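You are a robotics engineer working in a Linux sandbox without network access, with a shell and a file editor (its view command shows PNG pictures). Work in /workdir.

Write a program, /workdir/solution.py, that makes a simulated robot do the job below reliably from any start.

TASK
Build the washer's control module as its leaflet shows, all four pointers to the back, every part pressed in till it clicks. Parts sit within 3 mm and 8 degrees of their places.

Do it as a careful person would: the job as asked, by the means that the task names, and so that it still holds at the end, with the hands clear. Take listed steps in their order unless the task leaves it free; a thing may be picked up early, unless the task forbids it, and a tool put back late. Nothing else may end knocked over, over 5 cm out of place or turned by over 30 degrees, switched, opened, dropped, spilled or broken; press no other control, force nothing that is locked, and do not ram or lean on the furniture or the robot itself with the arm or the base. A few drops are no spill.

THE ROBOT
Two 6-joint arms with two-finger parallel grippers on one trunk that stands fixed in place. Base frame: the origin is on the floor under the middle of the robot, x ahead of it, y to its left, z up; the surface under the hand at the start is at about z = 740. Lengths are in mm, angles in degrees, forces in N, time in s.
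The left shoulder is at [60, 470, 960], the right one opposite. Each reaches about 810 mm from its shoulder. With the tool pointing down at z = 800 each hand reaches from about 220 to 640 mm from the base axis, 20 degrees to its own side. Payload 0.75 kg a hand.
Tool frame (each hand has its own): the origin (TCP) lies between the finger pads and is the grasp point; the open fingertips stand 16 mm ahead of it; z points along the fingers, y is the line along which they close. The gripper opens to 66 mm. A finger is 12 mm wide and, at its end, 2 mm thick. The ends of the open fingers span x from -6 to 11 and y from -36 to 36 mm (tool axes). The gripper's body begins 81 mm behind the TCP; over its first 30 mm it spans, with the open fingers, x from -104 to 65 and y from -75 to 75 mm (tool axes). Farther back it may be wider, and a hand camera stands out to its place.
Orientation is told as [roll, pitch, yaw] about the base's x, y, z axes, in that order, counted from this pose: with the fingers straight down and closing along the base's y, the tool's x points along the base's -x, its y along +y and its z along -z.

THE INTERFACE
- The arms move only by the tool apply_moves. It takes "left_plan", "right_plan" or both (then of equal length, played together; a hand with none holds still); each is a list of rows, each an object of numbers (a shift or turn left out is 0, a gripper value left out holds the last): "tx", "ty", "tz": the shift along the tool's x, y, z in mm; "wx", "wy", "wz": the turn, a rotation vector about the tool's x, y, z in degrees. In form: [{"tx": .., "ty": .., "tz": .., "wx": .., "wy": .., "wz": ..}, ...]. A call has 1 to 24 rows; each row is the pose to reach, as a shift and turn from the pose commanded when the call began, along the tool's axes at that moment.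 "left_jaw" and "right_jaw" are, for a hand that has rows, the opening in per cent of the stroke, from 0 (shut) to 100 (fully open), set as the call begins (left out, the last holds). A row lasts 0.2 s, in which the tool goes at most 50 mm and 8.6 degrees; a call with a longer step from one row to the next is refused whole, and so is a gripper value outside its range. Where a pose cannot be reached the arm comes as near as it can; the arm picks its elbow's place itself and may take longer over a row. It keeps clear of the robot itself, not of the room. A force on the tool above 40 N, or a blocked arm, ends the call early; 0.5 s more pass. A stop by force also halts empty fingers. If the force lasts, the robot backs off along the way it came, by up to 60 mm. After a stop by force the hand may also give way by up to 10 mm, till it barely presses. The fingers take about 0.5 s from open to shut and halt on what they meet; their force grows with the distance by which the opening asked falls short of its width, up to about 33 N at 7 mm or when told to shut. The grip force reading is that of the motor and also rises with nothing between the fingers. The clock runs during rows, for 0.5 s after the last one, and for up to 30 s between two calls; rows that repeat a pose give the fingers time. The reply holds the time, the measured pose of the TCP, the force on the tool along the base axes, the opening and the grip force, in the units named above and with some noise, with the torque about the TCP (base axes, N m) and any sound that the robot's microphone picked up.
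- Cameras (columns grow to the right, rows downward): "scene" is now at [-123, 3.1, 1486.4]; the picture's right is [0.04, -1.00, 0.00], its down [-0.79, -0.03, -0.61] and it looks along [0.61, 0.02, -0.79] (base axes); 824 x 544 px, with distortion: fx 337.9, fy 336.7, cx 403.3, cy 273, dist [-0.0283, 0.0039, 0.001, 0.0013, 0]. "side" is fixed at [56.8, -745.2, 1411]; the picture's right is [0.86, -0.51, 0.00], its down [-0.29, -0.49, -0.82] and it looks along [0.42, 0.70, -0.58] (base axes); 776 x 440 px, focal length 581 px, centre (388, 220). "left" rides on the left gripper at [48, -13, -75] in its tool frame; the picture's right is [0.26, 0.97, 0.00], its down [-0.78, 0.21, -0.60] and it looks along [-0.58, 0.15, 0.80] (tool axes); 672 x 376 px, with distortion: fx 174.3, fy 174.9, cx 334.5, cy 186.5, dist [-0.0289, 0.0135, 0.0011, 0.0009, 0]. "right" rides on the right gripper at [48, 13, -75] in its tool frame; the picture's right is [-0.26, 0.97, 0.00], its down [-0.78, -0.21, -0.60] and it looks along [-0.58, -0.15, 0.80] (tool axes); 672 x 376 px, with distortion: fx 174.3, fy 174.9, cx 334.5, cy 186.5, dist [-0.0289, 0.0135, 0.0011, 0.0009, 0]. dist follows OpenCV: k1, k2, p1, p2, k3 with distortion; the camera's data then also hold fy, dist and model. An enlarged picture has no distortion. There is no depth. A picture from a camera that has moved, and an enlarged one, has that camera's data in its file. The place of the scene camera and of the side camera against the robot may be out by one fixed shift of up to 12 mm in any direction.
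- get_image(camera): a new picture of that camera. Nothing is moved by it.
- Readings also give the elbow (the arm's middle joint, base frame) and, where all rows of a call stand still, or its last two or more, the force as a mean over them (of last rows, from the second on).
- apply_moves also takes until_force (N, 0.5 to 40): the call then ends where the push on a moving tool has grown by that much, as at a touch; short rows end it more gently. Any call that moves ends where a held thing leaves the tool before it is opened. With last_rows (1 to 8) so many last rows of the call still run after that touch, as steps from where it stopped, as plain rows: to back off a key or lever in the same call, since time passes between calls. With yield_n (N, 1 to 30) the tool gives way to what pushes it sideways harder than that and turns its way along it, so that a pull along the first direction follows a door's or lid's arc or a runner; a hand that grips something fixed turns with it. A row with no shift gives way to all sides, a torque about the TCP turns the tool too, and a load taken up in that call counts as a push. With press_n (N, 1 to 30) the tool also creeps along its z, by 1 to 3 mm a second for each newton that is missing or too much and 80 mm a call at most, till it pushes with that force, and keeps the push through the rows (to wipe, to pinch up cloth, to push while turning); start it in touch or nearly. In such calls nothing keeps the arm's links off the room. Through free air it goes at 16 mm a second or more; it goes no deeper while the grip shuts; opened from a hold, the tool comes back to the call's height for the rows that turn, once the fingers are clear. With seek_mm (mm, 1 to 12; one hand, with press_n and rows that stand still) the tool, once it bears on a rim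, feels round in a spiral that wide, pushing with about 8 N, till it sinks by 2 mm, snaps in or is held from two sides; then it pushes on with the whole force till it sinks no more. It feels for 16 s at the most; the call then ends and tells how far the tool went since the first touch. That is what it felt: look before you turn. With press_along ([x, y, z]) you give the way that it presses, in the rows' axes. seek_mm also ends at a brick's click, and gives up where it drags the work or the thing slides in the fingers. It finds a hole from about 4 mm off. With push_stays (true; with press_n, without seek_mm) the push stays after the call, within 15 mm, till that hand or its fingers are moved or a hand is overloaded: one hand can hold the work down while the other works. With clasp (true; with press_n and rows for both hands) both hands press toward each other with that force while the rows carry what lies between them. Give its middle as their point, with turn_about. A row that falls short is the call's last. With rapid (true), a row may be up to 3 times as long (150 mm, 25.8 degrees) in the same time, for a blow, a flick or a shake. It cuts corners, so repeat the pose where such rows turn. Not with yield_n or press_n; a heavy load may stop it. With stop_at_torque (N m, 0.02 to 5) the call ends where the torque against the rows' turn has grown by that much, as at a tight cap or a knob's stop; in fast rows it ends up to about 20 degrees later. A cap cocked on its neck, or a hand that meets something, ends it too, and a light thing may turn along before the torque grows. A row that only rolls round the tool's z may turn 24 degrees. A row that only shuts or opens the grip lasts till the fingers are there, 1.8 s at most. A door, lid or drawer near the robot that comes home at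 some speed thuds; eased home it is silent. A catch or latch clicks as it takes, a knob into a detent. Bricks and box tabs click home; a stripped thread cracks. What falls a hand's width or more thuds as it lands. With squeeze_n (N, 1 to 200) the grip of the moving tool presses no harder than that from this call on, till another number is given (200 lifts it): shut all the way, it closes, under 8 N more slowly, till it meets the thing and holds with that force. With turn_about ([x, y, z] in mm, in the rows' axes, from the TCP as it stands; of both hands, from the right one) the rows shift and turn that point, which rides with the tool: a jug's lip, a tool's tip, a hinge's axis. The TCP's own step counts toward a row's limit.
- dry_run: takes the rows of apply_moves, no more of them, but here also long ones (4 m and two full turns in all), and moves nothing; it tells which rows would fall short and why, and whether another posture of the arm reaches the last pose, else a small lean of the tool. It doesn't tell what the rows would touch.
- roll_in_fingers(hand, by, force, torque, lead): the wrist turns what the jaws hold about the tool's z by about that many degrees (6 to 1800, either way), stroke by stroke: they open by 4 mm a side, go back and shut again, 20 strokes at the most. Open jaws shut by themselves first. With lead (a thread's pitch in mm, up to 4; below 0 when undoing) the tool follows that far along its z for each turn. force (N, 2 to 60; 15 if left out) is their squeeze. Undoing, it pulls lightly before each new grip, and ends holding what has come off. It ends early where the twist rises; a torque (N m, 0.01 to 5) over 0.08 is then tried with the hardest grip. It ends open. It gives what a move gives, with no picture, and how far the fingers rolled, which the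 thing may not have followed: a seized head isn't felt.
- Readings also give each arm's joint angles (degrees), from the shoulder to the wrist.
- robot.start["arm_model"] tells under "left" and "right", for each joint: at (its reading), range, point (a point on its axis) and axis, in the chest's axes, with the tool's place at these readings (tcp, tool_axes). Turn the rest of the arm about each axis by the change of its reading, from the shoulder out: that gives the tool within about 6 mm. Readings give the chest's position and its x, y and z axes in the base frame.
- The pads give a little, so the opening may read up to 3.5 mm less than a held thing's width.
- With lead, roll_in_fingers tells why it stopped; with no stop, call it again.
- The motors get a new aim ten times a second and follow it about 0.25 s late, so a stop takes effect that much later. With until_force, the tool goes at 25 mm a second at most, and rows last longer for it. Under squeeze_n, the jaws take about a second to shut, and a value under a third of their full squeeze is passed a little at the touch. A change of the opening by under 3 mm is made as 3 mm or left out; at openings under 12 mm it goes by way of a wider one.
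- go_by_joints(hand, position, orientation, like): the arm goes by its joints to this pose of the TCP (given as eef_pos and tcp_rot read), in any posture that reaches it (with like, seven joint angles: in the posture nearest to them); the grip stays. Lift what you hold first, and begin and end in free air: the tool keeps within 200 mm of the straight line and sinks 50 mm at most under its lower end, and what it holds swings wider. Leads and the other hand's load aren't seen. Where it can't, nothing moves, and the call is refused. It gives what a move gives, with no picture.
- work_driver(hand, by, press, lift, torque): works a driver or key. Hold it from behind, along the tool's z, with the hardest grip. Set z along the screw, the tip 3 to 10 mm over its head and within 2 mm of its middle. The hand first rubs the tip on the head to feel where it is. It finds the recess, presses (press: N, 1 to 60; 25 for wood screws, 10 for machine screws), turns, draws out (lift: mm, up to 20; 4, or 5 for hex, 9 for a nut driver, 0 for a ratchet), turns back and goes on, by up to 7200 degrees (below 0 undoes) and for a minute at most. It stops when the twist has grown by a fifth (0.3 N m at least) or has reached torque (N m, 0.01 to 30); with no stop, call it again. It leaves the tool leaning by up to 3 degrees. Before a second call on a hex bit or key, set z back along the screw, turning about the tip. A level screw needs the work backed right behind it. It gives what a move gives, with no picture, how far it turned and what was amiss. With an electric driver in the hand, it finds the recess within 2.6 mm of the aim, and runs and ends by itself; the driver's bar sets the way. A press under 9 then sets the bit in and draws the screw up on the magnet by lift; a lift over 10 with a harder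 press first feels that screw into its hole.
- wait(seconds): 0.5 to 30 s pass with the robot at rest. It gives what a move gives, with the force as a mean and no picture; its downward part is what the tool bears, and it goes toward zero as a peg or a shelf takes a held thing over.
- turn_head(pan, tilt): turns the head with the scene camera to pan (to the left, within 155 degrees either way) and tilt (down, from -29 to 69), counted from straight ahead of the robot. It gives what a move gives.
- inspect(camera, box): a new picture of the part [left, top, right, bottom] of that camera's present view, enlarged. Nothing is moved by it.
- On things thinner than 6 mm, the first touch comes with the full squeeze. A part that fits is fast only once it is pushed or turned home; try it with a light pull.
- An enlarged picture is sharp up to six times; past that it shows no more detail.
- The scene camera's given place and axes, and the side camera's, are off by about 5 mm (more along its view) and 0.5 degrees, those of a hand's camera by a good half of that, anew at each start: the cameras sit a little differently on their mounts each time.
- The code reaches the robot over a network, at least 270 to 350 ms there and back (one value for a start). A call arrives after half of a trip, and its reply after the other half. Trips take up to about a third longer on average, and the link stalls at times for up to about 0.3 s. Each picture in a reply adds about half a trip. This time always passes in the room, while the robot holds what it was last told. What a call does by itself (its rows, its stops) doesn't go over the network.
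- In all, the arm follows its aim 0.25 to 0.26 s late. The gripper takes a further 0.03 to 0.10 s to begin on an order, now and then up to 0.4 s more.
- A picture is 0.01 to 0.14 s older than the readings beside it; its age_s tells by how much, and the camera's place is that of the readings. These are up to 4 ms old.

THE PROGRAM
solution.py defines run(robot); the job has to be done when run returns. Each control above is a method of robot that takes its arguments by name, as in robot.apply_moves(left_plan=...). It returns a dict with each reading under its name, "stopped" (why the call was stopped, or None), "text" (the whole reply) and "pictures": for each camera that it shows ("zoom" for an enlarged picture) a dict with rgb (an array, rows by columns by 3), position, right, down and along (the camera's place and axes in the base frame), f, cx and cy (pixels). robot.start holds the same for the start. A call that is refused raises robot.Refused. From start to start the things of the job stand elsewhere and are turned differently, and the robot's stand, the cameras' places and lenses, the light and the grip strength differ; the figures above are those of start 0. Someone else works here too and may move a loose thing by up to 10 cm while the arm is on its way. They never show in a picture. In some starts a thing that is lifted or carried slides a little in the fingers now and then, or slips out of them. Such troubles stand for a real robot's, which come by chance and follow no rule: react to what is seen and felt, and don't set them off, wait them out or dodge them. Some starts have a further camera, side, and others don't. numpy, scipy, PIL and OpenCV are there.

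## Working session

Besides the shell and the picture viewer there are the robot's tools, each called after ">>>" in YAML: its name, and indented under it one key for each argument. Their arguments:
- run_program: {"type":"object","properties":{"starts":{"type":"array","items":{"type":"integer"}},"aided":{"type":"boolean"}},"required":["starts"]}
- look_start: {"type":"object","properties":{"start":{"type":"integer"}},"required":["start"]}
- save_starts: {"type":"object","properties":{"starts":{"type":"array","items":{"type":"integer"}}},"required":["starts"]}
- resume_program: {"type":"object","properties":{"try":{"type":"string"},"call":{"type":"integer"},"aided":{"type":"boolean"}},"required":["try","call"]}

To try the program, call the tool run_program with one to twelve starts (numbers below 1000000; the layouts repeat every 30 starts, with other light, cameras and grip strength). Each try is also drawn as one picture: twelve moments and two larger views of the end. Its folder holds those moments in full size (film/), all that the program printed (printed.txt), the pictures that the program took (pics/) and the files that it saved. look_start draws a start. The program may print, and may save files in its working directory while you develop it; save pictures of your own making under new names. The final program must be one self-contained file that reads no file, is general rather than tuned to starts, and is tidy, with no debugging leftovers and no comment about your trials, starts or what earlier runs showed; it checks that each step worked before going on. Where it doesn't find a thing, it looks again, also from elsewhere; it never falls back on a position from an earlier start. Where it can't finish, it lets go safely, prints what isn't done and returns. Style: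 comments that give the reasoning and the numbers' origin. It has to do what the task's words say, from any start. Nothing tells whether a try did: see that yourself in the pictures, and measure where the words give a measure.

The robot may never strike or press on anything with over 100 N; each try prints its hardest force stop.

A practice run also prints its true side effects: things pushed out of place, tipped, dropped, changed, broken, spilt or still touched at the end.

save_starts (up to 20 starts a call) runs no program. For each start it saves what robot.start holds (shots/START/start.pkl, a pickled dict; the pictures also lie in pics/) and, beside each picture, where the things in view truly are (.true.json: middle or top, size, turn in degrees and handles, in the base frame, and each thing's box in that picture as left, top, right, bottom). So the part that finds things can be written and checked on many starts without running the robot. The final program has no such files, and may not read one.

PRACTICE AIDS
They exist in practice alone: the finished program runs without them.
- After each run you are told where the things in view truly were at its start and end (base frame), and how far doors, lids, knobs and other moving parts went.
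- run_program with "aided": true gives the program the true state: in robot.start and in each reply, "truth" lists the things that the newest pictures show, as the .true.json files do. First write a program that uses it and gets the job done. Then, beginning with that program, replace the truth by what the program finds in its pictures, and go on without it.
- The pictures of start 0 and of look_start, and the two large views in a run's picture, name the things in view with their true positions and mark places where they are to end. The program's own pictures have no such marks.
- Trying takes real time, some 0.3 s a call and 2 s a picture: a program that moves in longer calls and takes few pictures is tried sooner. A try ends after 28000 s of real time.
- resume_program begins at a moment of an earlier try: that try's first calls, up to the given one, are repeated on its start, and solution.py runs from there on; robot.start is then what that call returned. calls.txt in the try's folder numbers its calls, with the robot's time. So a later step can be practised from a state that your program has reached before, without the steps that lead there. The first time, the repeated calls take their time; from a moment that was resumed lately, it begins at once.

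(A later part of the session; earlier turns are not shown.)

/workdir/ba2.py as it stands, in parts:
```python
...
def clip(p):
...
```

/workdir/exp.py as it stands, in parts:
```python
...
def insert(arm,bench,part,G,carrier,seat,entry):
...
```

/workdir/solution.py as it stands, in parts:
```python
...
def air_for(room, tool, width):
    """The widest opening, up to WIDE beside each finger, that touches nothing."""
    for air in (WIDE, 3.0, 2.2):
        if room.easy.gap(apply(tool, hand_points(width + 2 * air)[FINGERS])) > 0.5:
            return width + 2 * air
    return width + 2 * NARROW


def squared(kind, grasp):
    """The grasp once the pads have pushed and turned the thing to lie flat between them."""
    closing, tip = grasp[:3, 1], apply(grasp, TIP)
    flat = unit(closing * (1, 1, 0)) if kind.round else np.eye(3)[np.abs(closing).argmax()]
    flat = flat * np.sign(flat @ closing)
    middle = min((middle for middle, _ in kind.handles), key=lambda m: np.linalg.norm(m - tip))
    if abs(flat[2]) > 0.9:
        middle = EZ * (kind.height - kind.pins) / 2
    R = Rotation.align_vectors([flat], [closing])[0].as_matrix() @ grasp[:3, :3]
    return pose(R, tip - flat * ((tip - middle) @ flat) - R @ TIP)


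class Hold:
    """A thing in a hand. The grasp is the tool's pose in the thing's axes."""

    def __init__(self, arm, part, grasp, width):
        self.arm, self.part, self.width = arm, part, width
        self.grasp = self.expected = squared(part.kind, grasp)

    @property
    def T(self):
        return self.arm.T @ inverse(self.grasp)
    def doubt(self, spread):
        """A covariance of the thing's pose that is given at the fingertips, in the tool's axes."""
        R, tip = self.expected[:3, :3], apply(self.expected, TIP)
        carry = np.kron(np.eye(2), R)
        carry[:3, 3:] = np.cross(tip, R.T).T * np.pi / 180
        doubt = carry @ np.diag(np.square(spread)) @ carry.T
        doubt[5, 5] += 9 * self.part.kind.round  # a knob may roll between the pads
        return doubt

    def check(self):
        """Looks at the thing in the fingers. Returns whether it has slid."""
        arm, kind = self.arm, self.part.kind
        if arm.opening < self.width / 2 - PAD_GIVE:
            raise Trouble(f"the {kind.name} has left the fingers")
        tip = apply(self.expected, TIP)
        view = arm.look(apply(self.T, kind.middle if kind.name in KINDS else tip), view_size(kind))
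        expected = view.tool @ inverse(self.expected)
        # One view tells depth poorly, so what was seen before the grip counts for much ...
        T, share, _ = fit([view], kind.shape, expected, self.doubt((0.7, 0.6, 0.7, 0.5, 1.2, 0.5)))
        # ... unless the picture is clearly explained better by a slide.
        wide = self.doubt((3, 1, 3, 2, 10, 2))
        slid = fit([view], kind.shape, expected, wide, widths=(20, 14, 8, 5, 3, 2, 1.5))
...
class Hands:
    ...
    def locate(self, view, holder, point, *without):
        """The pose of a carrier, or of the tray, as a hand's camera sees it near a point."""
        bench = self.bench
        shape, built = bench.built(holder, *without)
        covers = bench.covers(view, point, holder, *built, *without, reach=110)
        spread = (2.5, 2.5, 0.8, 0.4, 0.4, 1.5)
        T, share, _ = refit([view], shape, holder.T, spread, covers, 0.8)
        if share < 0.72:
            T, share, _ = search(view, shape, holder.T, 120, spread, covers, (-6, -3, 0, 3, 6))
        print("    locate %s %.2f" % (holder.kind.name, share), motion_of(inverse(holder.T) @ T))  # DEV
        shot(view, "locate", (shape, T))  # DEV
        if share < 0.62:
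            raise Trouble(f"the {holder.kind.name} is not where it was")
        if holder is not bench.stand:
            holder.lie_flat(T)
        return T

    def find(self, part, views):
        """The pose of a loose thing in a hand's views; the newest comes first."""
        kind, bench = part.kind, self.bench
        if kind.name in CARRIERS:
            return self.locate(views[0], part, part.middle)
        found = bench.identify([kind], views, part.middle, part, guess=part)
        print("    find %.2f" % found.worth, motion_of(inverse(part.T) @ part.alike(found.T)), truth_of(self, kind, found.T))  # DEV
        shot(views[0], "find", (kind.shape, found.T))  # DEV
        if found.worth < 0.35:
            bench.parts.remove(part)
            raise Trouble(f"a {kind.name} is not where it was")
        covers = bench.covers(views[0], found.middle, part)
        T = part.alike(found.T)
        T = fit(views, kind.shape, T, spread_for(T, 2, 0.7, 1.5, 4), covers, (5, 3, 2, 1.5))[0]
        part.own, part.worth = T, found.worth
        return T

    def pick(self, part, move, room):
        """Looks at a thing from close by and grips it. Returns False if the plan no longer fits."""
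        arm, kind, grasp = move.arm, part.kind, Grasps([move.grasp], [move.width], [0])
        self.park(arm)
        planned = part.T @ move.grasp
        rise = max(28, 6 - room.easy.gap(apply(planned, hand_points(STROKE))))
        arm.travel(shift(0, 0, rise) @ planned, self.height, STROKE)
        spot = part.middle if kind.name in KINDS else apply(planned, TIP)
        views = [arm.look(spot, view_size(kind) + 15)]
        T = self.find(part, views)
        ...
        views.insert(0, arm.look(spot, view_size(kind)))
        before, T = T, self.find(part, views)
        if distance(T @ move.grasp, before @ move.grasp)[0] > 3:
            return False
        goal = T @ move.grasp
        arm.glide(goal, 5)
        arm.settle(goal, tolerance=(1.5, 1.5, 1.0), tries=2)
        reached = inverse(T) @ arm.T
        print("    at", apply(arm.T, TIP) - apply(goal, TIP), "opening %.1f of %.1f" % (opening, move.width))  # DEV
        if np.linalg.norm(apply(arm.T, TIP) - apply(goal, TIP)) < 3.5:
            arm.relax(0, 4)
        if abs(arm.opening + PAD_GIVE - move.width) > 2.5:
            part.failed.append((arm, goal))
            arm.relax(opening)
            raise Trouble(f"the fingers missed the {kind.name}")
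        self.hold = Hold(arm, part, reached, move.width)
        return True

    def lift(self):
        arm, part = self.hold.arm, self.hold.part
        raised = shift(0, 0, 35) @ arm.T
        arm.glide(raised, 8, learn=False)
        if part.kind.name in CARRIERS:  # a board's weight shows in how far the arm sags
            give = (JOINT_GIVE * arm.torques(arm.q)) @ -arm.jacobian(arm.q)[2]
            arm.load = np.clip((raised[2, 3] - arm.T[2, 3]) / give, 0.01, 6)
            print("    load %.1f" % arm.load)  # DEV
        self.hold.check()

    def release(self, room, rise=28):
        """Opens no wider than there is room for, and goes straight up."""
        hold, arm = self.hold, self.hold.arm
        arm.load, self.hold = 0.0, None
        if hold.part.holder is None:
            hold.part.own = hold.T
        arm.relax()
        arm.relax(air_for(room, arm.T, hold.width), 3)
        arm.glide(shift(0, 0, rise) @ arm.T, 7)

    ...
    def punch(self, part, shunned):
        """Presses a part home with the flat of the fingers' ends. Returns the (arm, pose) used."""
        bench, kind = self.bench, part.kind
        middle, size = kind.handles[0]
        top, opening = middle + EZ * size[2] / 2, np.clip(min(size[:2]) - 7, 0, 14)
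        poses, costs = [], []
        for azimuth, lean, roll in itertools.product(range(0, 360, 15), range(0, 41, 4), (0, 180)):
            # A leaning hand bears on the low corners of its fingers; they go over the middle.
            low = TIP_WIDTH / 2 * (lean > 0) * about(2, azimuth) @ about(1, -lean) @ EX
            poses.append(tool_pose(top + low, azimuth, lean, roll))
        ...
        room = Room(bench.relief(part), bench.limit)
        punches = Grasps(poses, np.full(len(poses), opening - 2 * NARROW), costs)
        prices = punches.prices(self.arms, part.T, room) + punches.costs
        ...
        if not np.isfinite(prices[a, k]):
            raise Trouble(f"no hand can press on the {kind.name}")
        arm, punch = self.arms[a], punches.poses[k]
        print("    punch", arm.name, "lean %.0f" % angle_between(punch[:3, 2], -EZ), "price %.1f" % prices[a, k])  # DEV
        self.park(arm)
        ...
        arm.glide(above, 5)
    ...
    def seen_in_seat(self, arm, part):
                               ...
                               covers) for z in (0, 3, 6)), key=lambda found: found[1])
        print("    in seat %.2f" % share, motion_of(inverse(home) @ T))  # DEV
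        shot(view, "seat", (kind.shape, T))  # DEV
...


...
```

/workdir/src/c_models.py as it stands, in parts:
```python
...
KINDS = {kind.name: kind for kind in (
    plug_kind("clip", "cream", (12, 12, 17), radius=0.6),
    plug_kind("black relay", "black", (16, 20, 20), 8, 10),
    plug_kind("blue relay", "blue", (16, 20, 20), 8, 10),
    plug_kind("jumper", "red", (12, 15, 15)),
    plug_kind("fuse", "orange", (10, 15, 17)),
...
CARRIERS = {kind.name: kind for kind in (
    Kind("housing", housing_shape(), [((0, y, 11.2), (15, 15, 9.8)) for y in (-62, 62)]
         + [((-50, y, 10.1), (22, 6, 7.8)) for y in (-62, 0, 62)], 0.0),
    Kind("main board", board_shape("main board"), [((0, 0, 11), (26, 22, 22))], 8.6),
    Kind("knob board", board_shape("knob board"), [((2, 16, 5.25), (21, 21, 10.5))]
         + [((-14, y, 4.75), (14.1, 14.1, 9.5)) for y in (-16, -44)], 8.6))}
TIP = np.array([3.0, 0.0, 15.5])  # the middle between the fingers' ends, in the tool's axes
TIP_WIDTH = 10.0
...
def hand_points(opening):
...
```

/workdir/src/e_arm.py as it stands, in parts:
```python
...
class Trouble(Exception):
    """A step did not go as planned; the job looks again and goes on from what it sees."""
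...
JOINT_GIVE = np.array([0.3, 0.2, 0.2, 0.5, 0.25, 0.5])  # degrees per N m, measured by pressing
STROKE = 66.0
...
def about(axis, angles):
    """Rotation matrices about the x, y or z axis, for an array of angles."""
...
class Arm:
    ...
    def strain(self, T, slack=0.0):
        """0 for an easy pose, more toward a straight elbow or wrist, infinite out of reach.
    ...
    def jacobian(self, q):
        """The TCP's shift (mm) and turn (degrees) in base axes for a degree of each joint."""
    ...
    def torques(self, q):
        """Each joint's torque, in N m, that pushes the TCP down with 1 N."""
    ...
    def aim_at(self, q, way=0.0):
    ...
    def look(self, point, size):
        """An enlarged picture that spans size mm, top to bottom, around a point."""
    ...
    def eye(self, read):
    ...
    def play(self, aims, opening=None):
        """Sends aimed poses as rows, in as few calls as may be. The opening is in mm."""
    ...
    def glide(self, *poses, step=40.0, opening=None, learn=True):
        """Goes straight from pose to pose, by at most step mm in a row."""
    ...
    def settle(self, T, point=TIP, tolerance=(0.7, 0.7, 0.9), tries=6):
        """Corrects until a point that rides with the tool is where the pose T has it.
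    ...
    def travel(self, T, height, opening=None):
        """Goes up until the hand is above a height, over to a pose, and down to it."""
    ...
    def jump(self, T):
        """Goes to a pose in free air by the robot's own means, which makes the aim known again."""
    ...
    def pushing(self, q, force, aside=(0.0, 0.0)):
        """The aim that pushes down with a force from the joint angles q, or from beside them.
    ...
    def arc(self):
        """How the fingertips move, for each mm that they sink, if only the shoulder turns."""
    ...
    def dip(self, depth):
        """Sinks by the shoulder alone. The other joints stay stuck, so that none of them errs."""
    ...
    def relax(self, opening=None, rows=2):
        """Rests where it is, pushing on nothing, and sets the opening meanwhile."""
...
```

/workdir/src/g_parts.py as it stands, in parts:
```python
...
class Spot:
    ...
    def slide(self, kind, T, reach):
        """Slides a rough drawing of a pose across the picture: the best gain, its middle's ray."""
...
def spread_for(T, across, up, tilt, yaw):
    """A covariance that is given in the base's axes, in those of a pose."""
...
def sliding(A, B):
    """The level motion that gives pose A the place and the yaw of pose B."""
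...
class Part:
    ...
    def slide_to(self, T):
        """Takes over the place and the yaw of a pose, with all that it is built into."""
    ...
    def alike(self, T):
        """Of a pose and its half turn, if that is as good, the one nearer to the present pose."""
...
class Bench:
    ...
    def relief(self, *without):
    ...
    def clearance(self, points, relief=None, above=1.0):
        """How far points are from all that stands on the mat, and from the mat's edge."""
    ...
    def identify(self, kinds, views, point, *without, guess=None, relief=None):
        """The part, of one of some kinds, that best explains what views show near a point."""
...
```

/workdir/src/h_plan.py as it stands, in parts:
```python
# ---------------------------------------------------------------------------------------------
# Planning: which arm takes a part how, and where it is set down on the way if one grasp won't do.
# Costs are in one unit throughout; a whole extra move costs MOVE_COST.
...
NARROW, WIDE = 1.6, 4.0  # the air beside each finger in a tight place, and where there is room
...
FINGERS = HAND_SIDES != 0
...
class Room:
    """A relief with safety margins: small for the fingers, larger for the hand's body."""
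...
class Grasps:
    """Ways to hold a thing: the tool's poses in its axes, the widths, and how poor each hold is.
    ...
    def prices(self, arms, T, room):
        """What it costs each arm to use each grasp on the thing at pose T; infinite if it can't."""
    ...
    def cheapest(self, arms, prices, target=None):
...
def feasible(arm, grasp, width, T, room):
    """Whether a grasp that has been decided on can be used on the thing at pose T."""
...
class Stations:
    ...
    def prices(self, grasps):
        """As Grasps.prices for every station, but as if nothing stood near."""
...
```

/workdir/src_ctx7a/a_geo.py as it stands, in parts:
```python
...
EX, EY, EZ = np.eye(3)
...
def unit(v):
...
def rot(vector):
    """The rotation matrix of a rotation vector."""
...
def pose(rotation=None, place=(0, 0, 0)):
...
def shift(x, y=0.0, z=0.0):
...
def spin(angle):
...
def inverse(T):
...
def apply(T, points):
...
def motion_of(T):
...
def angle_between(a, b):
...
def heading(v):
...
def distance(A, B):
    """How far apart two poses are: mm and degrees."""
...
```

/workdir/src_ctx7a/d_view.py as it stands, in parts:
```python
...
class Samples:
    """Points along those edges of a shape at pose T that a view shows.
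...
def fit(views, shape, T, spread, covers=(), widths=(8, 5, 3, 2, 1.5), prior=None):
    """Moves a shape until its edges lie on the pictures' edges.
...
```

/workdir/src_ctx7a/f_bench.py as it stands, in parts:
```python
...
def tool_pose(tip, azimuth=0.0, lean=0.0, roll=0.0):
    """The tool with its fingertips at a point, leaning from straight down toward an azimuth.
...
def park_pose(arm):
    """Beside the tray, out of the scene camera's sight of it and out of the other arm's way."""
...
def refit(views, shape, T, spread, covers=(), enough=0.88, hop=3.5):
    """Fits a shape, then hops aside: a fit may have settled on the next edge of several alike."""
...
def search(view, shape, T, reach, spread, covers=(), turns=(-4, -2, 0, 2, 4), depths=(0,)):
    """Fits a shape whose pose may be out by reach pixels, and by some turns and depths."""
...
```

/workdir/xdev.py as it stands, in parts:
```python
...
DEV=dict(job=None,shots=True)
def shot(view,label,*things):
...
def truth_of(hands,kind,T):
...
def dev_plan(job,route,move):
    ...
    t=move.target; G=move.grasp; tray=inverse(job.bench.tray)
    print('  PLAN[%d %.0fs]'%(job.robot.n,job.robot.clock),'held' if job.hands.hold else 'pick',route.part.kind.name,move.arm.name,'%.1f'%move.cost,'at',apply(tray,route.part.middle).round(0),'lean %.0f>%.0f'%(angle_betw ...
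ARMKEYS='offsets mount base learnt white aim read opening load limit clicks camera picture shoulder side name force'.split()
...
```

```bash
cd /workdir; sed -i '/self.floor.body = self.floor.relief/d' src/h_plan.py; cat > src/i_hands.py <<'EOF'


# ---------------------------------------------------------------------------------------------
# What a hand does: picking up, setting down, threading into a seat, and pressing home.
# ---------------------------------------------------------------------------------------------

SEAT_GAP = 1.0   # a part that has clicked stands this high over its socket
PAD_GIVE = 1.3   # the opening reads this much less than a held thing's width
# Where pins are tried, against the socket as it was seen: along the pads, and across them. The
# funnels take them from about 1.3 mm off, and the arm errs by up to 1 mm, so the middle is worth
# several tries. The pads centre a part across; along them it may have slid unseen.
TRIALS = ((0, 0), (0, 0), (1.8, 0), (-1.8, 0), (0, 0), (0, 1.3), (0, -1.3), (3.4, 0), (-3.4, 0),
          (0, 0))
# The pushes that drive it in: force, sway, and how deep it must have gone before. Pins in their
# holes sink by 2 mm under 7 N and by 4 mm under 18 N; at about 20 N the pads begin to slide.
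PUSHES = ((4, 0, -9), (7, 1.5, -9), (11, 2, 0.7), (15, 0, 1.6), (18, 0, 1.6), (18, 2, 1.6),
          (18, 3, 1.6))
# The presses of the bare fingertips: force and sway. Push fits take up to about 25 N, and rocking
# frees one that has jammed aslant.
PRESSES = ((8, 0), (15, 0), (21, 0), (26, 0), (26, 2), (30, 2), (30, 4), (34, 3))
ROCKING = np.array([(1, 0), (0, 1), (-1, 0), (0, -1), (0, 0)])


def view_size(kind):
    return 70 if kind.name in KINDS else 190


def air_for(room, tool, width):
    """The widest opening, up to WIDE beside each finger, that touches nothing."""
    for air in (WIDE, 3.0, 2.2):
        if room.easy.gap(apply(tool, hand_points(width + 2 * air)[FINGERS])) > 0.5:
            return width + 2 * air
    return width + 2 * NARROW


def squared(kind, grasp):
    """The grasp once the pads have pushed and turned the thing to lie flat between them."""
    closing, tip = grasp[:3, 1], apply(grasp, TIP)
    flat = unit(closing * (1, 1, 0)) if kind.round else np.eye(3)[np.abs(closing).argmax()]
    flat = flat * np.sign(flat @ closing)
    middle = min((middle for middle, _ in kind.handles), key=lambda m: np.linalg.norm(m - tip))
    R = Rotation.align_vectors([flat], [closing])[0].as_matrix() @ grasp[:3, :3]
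    return pose(R, tip - flat * ((tip - middle) @ flat) - R @ TIP)


def edges_apart(view, shape, A, B):
    """How far apart, in mm, a view shows the edges of a shape at two poses."""
    samples = Samples(view, shape, A, view.covers)
    if len(samples.points) < 5:
        return np.inf
    (here, normals), (there, _) = samples.place(view, A), samples.place(view, B)
    return np.sqrt(np.mean(((there - here) * normals).sum(1) ** 2)) \
        * np.linalg.norm(apply(A, samples.points).mean(0) - view.T[:3, 3]) / view.f


class Hold:
    """A thing in a hand. The grasp is the tool's pose in the thing's axes."""

    def __init__(self, arm, part, grasp, width):
        self.arm, self.part, self.width = arm, part, width
        self.grasp = self.expected = grasp
        self.doubtful = False  # whether it seems to be held otherwise than it was seen

    @property
    def T(self):
        return self.arm.T @ inverse(self.grasp)

    @property
    def lost(self):
        return self.arm.opening < self.width / 2 - PAD_GIVE

    def doubt(self, spread):
        """A covariance of the thing's pose that is given at the fingertips, in the tool's axes."""
        R, tip = self.expected[:3, :3], apply(self.expected, TIP)
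        carry = np.kron(np.eye(2), R)
        carry[:3, 3:] = np.cross(tip, R.T).T * np.pi / 180
        doubt = carry @ np.diag(np.square(spread)) @ carry.T
        doubt[5, 5] += 9 * self.part.kind.round  # a knob may roll between the pads
        return doubt

    def check(self):
        """Looks at the thing in the fingers. Returns whether it has slid."""
        arm, kind = self.arm, self.part.kind
        if self.lost:
            raise Trouble(f"the {kind.name} has left the fingers")
        tip = apply(self.expected, TIP)
        view = arm.look(apply(self.T, kind.middle if kind.name in KINDS else tip), view_size(kind))
        expected = view.tool @ inverse(self.expected)
        # One view tells depth poorly, so what was seen before the grip counts for much ...
        T, share, _ = fit([view], kind.shape, expected, self.doubt((0.7, 0.6, 0.7, 0.5, 1.2, 0.5)))
        # ... unless the edges clearly lie elsewhere.
        wide = self.doubt((2, 1, 2, 2, 8, 2))
        slid = fit([view], kind.shape, expected, wide, widths=(20, 14, 8, 5, 3, 2, 1.5))
        if max(share, slid[1]) < 0.8:
            pivot = shift(tip)
            turns = [expected @ pivot @ pose(rot(self.expected[:3, 1] * angle)) @ inverse(pivot)
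                     for angle in np.arange(-60, 61, 6)]
            for _, guess in slide(view, kind.shape, turns, 110, stride=4)[:4]:
                slid = max(slid, fit([view], kind.shape, guess, wide), key=lambda found: found[1])
        has_slid = slid[1] > share + 0.07 and edges_apart(view, kind.shape, T, slid[0]) > 0.6
        dev_hold(self, view, expected, T, share, slid, has_slid)  # DEV
        if has_slid:
            T, share = slid[:2]
            self.expected = inverse(T) @ view.tool
        self.grasp = inverse(T) @ view.tool
        self.doubtful |= share < 0.5
        return has_slid or self.doubtful


class Hands:
    def __init__(self, arms, bench):
        self.arms, self.bench = arms, bench
        self.height = bench.level + 85  # clears the finished module with a part in the fingers
        self.hold = None
        self.stale = False  # whether things have been seen to move since the last survey

    @property
    def clicks(self):
        return sum(arm.clicks for arm in self.arms)

    def park(self, *but):
        for arm in self.arms:
            if arm not in but and distance(arm.T, park_pose(arm))[0] > 60:
                arm.travel(park_pose(arm), self.height)
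                arm.jump(park_pose(arm))

    def locate(self, view, holder, point, *without):
        """The pose of a carrier, or of the tray, as a hand's camera sees it near a point."""
        bench = self.bench
        shape, built = bench.built(holder, *without)
        covers = bench.covers(view, point, holder, *built, *without, reach=110)
        spread = (2.5, 2.5, 0.8, 0.4, 0.4, 1.5)
        T, share, _ = refit([view], shape, holder.T, spread, covers, 0.8)
        if share < 0.72:
            T, share, _ = search(view, shape, holder.T, 120, (5, 5, 0.8, 0.4, 0.4, 3), covers,
                                 (-6, -3, 0, 3, 6))
        print("    locate %s %.2f" % (holder.kind.name, share), motion_of(inverse(holder.T) @ T))  # DEV
        shot(view, "locate", (shape, T))  # DEV
        if share < 0.62:
            raise Trouble(f"the {holder.kind.name} is not where it was")
        # The calibrated cameras agree to about 2 mm; more than that is a real shift.
        self.stale |= np.linalg.norm((apply(T @ inverse(holder.T), point) - point)[:2]) > 3.5
        if holder is not bench.stand:
            holder.slide_to(T)
        return T

    def find(self, part, views):
        """The pose of a loose thing in a hand's views; the newest comes first."""
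        kind, bench = part.kind, self.bench
        if kind.name in CARRIERS:
            return self.locate(views[0], part, part.middle)
        found = bench.identify([kind], views, part.middle, part, guess=part)
        print("    find %.2f" % found.worth, motion_of(inverse(part.T) @ part.alike(found.T)), truth_of(self, kind, found.T))  # DEV
        shot(views[0], "find", (kind.shape, found.T))  # DEV
        if found.worth < 0.35:
            bench.parts.remove(part)
            raise Trouble(f"a {kind.name} is not where it was")
        covers = bench.covers(views[0], found.middle, part)
        T = part.alike(found.T)
        T = fit(views, kind.shape, T, spread_for(T, 2, 0.7, 1.5, 4), covers, (5, 3, 2, 1.5))[0]
        part.own, part.worth = T, found.worth
        return T

    def pick(self, part, move, room, rough=False):
        """Looks at a thing from close by and grips it. Returns False if the plan no longer fits."""
        arm, kind = move.arm, part.kind
        self.park(arm)
        planned = part.T @ move.grasp
        rise = max(28, 6 - room.easy.gap(apply(planned, hand_points(STROKE))))
        arm.travel(shift(0, 0, rise) @ planned, self.height, STROKE)
        spot = part.middle if kind.name in KINDS else apply(planned, TIP)
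        views = [arm.look(spot, view_size(kind) + 15)]
        T = self.find(part, views)
        off, turned = distance(T @ move.grasp, planned)
        if off > 6 or turned > 12 or not feasible(arm, move.grasp, move.width, part.T, room):
            return False
        opening = air_for(room, part.T @ move.grasp, move.width)
        arm.glide(shift(0, 0, rise) @ T @ move.grasp, opening=opening)
        rise = max(12, kind.radius * (kind.name in KINDS) - 4)
        arm.glide(shift(0, 0, rise) @ T @ move.grasp, step=10)
        arm.settle(shift(0, 0, rise) @ T @ move.grasp, tolerance=(1.2, 1.2, 2), tries=3)
        views.insert(0, arm.look(spot, view_size(kind)))
        before, T = T, self.find(part, views)
        if distance(T @ move.grasp, before @ move.grasp)[0] > 3:
            return False
        goal = T @ move.grasp
        arm.glide(goal, step=5)
        arm.settle(goal, tolerance=(1.5, 1.5, 1.0), tries=2)
        reached = inverse(T) @ arm.T
        print("    at", apply(arm.T, TIP) - apply(goal, TIP), "opening %.1f of %.1f" % (opening, move.width))  # DEV
        if np.linalg.norm(apply(arm.T, TIP) - apply(goal, TIP)) < 3.5:
            arm.relax(0, 4)
        width = arm.opening + PAD_GIVE
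        if not (5 if rough else move.width - 2.5) < width < move.width + 2.5:
            self.bench.shunned.append((arm, goal))
            arm.relax(opening)
            raise Trouble(f"the fingers missed the {kind.name}")
        self.hold = Hold(arm, part, reached if rough else squared(kind, reached), width)
        self.hold.doubtful = rough
        return True

    def lift(self):
        arm, part = self.hold.arm, self.hold.part
        raised = shift(0, 0, 35) @ arm.T
        arm.glide(raised, step=8, learn=False)
        if part.kind.name in CARRIERS:  # a board's weight shows in how far the arm sags
            give = (JOINT_GIVE * arm.torques(arm.q)) @ -arm.jacobian(arm.q)[2]
            arm.load = np.clip((raised[2, 3] - arm.T[2, 3]) / give, 0.01, 6)
            print("    load %.1f" % arm.load)  # DEV

    def release(self, room, rise=28):
        """Opens no wider than there is room for, and goes straight up."""
        hold, arm = self.hold, self.hold.arm
        arm.load, self.hold = 0.0, None
        arm.relax()
        arm.relax(air_for(room, arm.T, hold.width), 3)
        arm.glide(shift(0, 0, rise) @ arm.T, step=7)

    def suits(self, T, room):
        """Looks at the held thing. Returns whether it is still held well enough to go to a pose."""
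        hold = self.hold
        return not hold.check() or feasible(hold.arm, hold.grasp, hold.width, T, room)

    def set_down(self, target, room):
        hold, arm = self.hold, self.hold.arm
        arm.travel(shift(0, 0, 14) @ target.T @ hold.grasp, self.height)
        if not self.suits(target.T, room):
            return
        goal = target.T @ hold.grasp
        arm.glide(shift(0, 0, 5) @ goal, step=5)
        arm.glide(shift(0, 0, -0.5) @ goal, step=2, learn=False)
        print("    set down", motion_of(inverse(target.T) @ hold.T))  # DEV
        if hold.T[2, 3] > target.T[2, 3] + 0.3:
            arm.dip(hold.T[2, 3] - target.T[2, 3] + 0.5)
        hold.part.own = sliding(pose(None, target.T[:3, 3]), pose(None, hold.T[:3, 3])) @ target.T
        self.release(room)

    def drop(self, room):
        """Lays the held thing down just as it is held, on open ground that is easy to reach."""
        hold, arm, bench, kind = self.hold, self.hold.arm, self.bench, self.hold.part.kind
        middle = apply(hold.T, kind.middle)
        points = np.r_[apply(arm.T, hand_points(hold.width + 2 * WIDE)), apply(hold.T, kind.probes)]
        spots = apply(bench.tray, [(x, y, 0) for x in range(-185, 80, 15)
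                                   for y in range(-315, 316, 15)])
        # A hand can come at a part from all sides about 420 mm from its shoulder.
        reach = np.linalg.norm((spots - arm.shoulder)[:, :2], axis=1)
        costs = np.abs(reach - 420) / 8 + np.linalg.norm(spots - middle, axis=1) / 40 \
            - bench.clearance(spots, room.relief).clip(0, kind.radius + 30)
        for spot in spots[np.argsort(costs)[:100]]:
            # The hand turns with the arm, so that its posture stays much the same.
            turn = spin(heading(spot - arm.shoulder) - heading(middle - arm.shoulder))
            over = shift(*spot[:2]) @ turn @ shift(*-middle[:2])
            over = shift(0, 0, 0.7 - room.easy.gap(apply(over, points))) @ over
            if arm.strain(over @ arm.T) < 4:
                goal = over @ arm.T
                arm.travel(shift(0, 0, 10) @ goal, self.height)
                arm.glide(goal, step=3, learn=False)
                hold.part.own = hold.T
                self.release(room)
                if kind.name in KINDS:  # how it has come to lie has to be seen anew
                    bench.parts.remove(hold.part)
                self.stale = True
                return
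        raise Trouble(f"there is no room to lay the {kind.name} down")

    def sight(self, target, room, first):
        """Looks at the held thing and at the seat beyond it, and stops over that. Returns the
        seat's pose, or None if the thing has slid too far for it."""
        hold, arm, kind = self.hold, self.hold.arm, self.hold.part.kind
        spot, seat = apply(target.holder.T, target.seat[:3, 3]), target.holder.T @ target.seat
        vantage = shift(0, 0, kind.entry + 10) @ seat @ hold.grasp @ shift(0, 0, -30)
        if first:
            arm.travel(vantage, self.height)
        else:
            arm.glide(shift(0, 0, vantage[2, 3] - arm.T[2, 3]) @ arm.T, vantage, step=15)
        if not self.suits(seat, room) or hold.doubtful:
            return None
        view = arm.look(spot, 1.6 * view_size(kind))
        view.covers = view.covers + [(kind.shape, hold.T, 1.0)]
        seat = self.locate(view, target.holder, spot, hold.part) @ target.seat
        over = shift(0, 0, kind.entry + 10) @ seat @ hold.grasp
        arm.glide(shift(0, 0, vantage[2, 3] - over[2, 3]) @ over, over, step=20)
        return seat

    def thread(self, target, room):
        """Feels the held thing's pins or holes into their seat, and pushes it in as far as the grip
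        can. Returns the seat's pose, or None if the thing has to be taken some other way."""
        hold, arm, kind = self.hold, self.hold.arm, self.hold.part.kind
        gap, stops, clicks = 3.5, [], self.clicks  # the gap covers the doubt in both heights
        enough = 3.2 if kind.pins else 0.6 * kind.entry
        pushes = PUSHES[:4] if target.holder is self.bench.stand else PUSHES

        def height():
            return (inverse(seat) @ hold.T)[2, 3]

        def where(): return "%s F %s" % (apply(inverse(seat) @ hold.T, -EZ * kind.pins) + EZ * kind.pins, arm.force.round(0))  # DEV
        for attempt, (along, across) in enumerate(TRIALS):
            if attempt in (0, 1, 4, 7):
                seat = self.sight(target, room, attempt == 0)
                if seat is None:
                    return None
            # The socket's top is where it was seen, until the pins have felt it a few times.
            top = max([kind.entry - 0.4 * attempt, *stops])
            closing = unit((seat @ hold.grasp)[:3, 1] * (1, 1, 0))
            above = shift(across * closing + along * np.cross(closing, EZ) - gap * arm.arc()[0]
                          + EZ * max(top, kind.entry - 1)) @ seat @ hold.grasp
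            arm.glide(above, step=5, learn=attempt == 0)
            arm.settle(above, apply(inverse(hold.grasp), -EZ * kind.pins), (0.6, 0.6, 1.5))
            print("    try", (along, across), where(), "top %.1f" % top)  # DEV
            arm.dip(height() - top + 2.5)
            print("      dip", where())  # DEV
            top = max(top, height())
            for force, sway, depth in pushes:
                if self.clicks > clicks or top - height() < depth or height() < -0.5:
                    break
                anchor = arm.q
                arm.play([arm.pushing(anchor, force, way * sway)
                          for way in ROCKING.repeat(1 + (force * sway > 30), 0)])
                print("      push", force, sway, where())  # DEV
            arm.relax()
            # A thing that slides up between the pads would feel the same, so it is looked at.
            if self.clicks > clicks or top - height() > enough \
                    and (not hold.check() or top - height() > enough and not hold.doubtful):
                return seat
            stop = height()
            arm.glide(shift(0, 0, max(top - stop, 0) + gap + 3) @ arm.T, step=4, learn=False)
            print("      up", where())  # DEV
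            if top - stop > 1 and height() < stop + 2.5:  # only pins in their holes hold it back
                return seat
            stops.append(stop)
        hold.doubtful = True
        self.bench.shunned.append((arm, seat @ hold.grasp))
        return None

    def put_in(self, target, room):
        """Threads the held thing into a seat or a nest, and lets go."""
        part, clicks, seat = self.hold.part, self.clicks, None
        try:
            seat = self.thread(target, room)
        finally:  # what has clicked is in, whatever else has happened
            if target.holder is not self.bench.stand and (seat is not None or self.clicks > clicks):
                part.holder = target.holder
                part.own = shift(0, 0, SEAT_GAP * (part.kind.name in KINDS)) @ target.seat
                part.clicked, part.punches = self.clicks > clicks, 0
        if seat is not None:
            print("    pressed", part.clicked, motion_of(inverse(seat) @ self.hold.T))  # DEV
            arm = self.hold.arm  # DEV
            if part.holder is None:
                part.own = seat
            self.release(room)
            part.clicked = part.holder is not None and self.clicks > clicks
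            if part.clicked: self.seen_in_seat(arm, part)  # DEV

    def punch(self, part):
        """Presses a part home with the flat of the fingers' ends."""
        bench, kind = self.bench, part.kind
        middle, size = kind.handles[0]
        top, opening = middle + EZ * size[2] / 2, np.clip(min(size[:2]) - 7, 0, 14)
        poses, costs = [], []
        for azimuth, lean, roll in itertools.product(range(0, 360, 15), range(0, 45, 4), (0, 180)):
            # A leaning hand bears on the low corners of its fingers; they go over the middle.
            low = TIP_WIDTH / 2 * (lean > 0) * about(2, azimuth) @ about(1, -lean) @ EX
            poses.append(tool_pose(top + low, azimuth, lean, roll))
            costs.append((lean / 10) ** 2)
        punches = Grasps(poses, np.full(len(poses), opening - 2 * NARROW), costs)
        move = punches.cheapest(self.arms, punches.prices(self.arms, part.T,
                                                          Room(bench, bench.relief(part))))
        if not np.isfinite(move.cost):
            raise Trouble(f"no hand can press on the {kind.name}")
        arm, punch = move.arm, move.grasp
        print("    punch", arm.name, "lean %.0f" % angle_between(punch[:3, 2], -EZ), "price %.1f" % move.cost)  # DEV
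        self.park(arm)
        arm.travel(shift(0, 0, 30) @ part.T @ punch, self.height, STROKE)
        home, T, share = self.seen_in_seat(arm, part)
        if share < 0.6 or angle_between(T[:3, 2], EZ) > 15 or part.punches == 3:
            # It is loose again: it will be looked for, taken out and put in anew.
            part.own, part.holder = part.holder.T @ inverse(home @ inverse(part.own)) @ T, None
            raise Trouble(f"the {kind.name} does not stand in its seat as it should")
        place = apply(T, top) - apply(home, top)
        above = shift(place[0], place[1], np.clip(place[2], 3, 6) + 4) @ home @ punch
        arm.glide(shift(0, 0, 15) @ above, opening=opening)
        arm.glide(above, step=5)
        arm.settle(above, tolerance=(1.0, 1.0, 1.5), tries=4)
        clicks, part.punches = self.clicks, part.punches + 1
        try:
            arm.dip(arm.T[2, 3] - (home @ punch)[2, 3] + 1)
            print("      touch", apply(arm.T, TIP) - apply(home @ punch, TIP), arm.force.round(0))  # DEV
            anchor = arm.q
            for force, sway in PRESSES:
                if self.clicks > clicks or arm.T[2, 3] < (home @ punch)[2, 3] - 5:
                    break
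                ways = ROCKING.repeat(2, 0) if sway else np.zeros((3, 2))
                arm.play([arm.pushing(anchor, force, way * sway) for way in ways])
                print("      press", force, sway, apply(arm.T, TIP) - apply(home @ punch, TIP), arm.force.round(0))  # DEV
            arm.play([arm.pushing(anchor, 4), arm.aim_at(anchor)])
            arm.glide(shift(0, 0, 30) @ arm.T, step=8, learn=False)
        finally:
            part.clicked = self.clicks > clicks
            print("    punched", part.clicked)  # DEV
            if not part.clicked:
                bench.shunned.append((arm, home @ punch))

    def seen_in_seat(self, arm, part):
        """Looks at a part that was put in. Returns the pose that it should have, the pose that it
        has, and the share of its edges that bear that out."""
        kind = part.kind
        view = arm.look(part.middle, 1.6 * view_size(kind))
        view.covers, own = view.covers + [(kind.shape, part.T, 2.0)], view.covers
        home = self.locate(view, part.holder, part.middle, part) @ part.own
        view.covers = own
        covers = self.bench.covers(view, part.middle, part)
        T, share, _ = max((fit([view], kind.shape, home @ shift(0, 0, z), (1.5, 1.5, 1.5, 4, 4, 4),
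                               covers) for z in (0, 3, 6)), key=lambda found: found[1])
        print("    in seat %.2f" % share, motion_of(inverse(home) @ T), truth_of(self, kind, T))  # DEV
        shot(view, "seat", (kind.shape, T))  # DEV
        return home, T, share
EOF
grep -n "glide(" src/[a-hj]_*.py
```

```text
src/e_arm.py:228:    def glide(self, *poses, step=40.0, opening=None, learn=True):
src/j_job.py:114:                        arm.glide(arm.cleared(arm.T, hands.height + 20), 12, learn=False)
src/j_job.py:234:                arm.glide(shift(0, 0, 0.5) @ self.berth @ hold.grasp, 10, learn=False)
```

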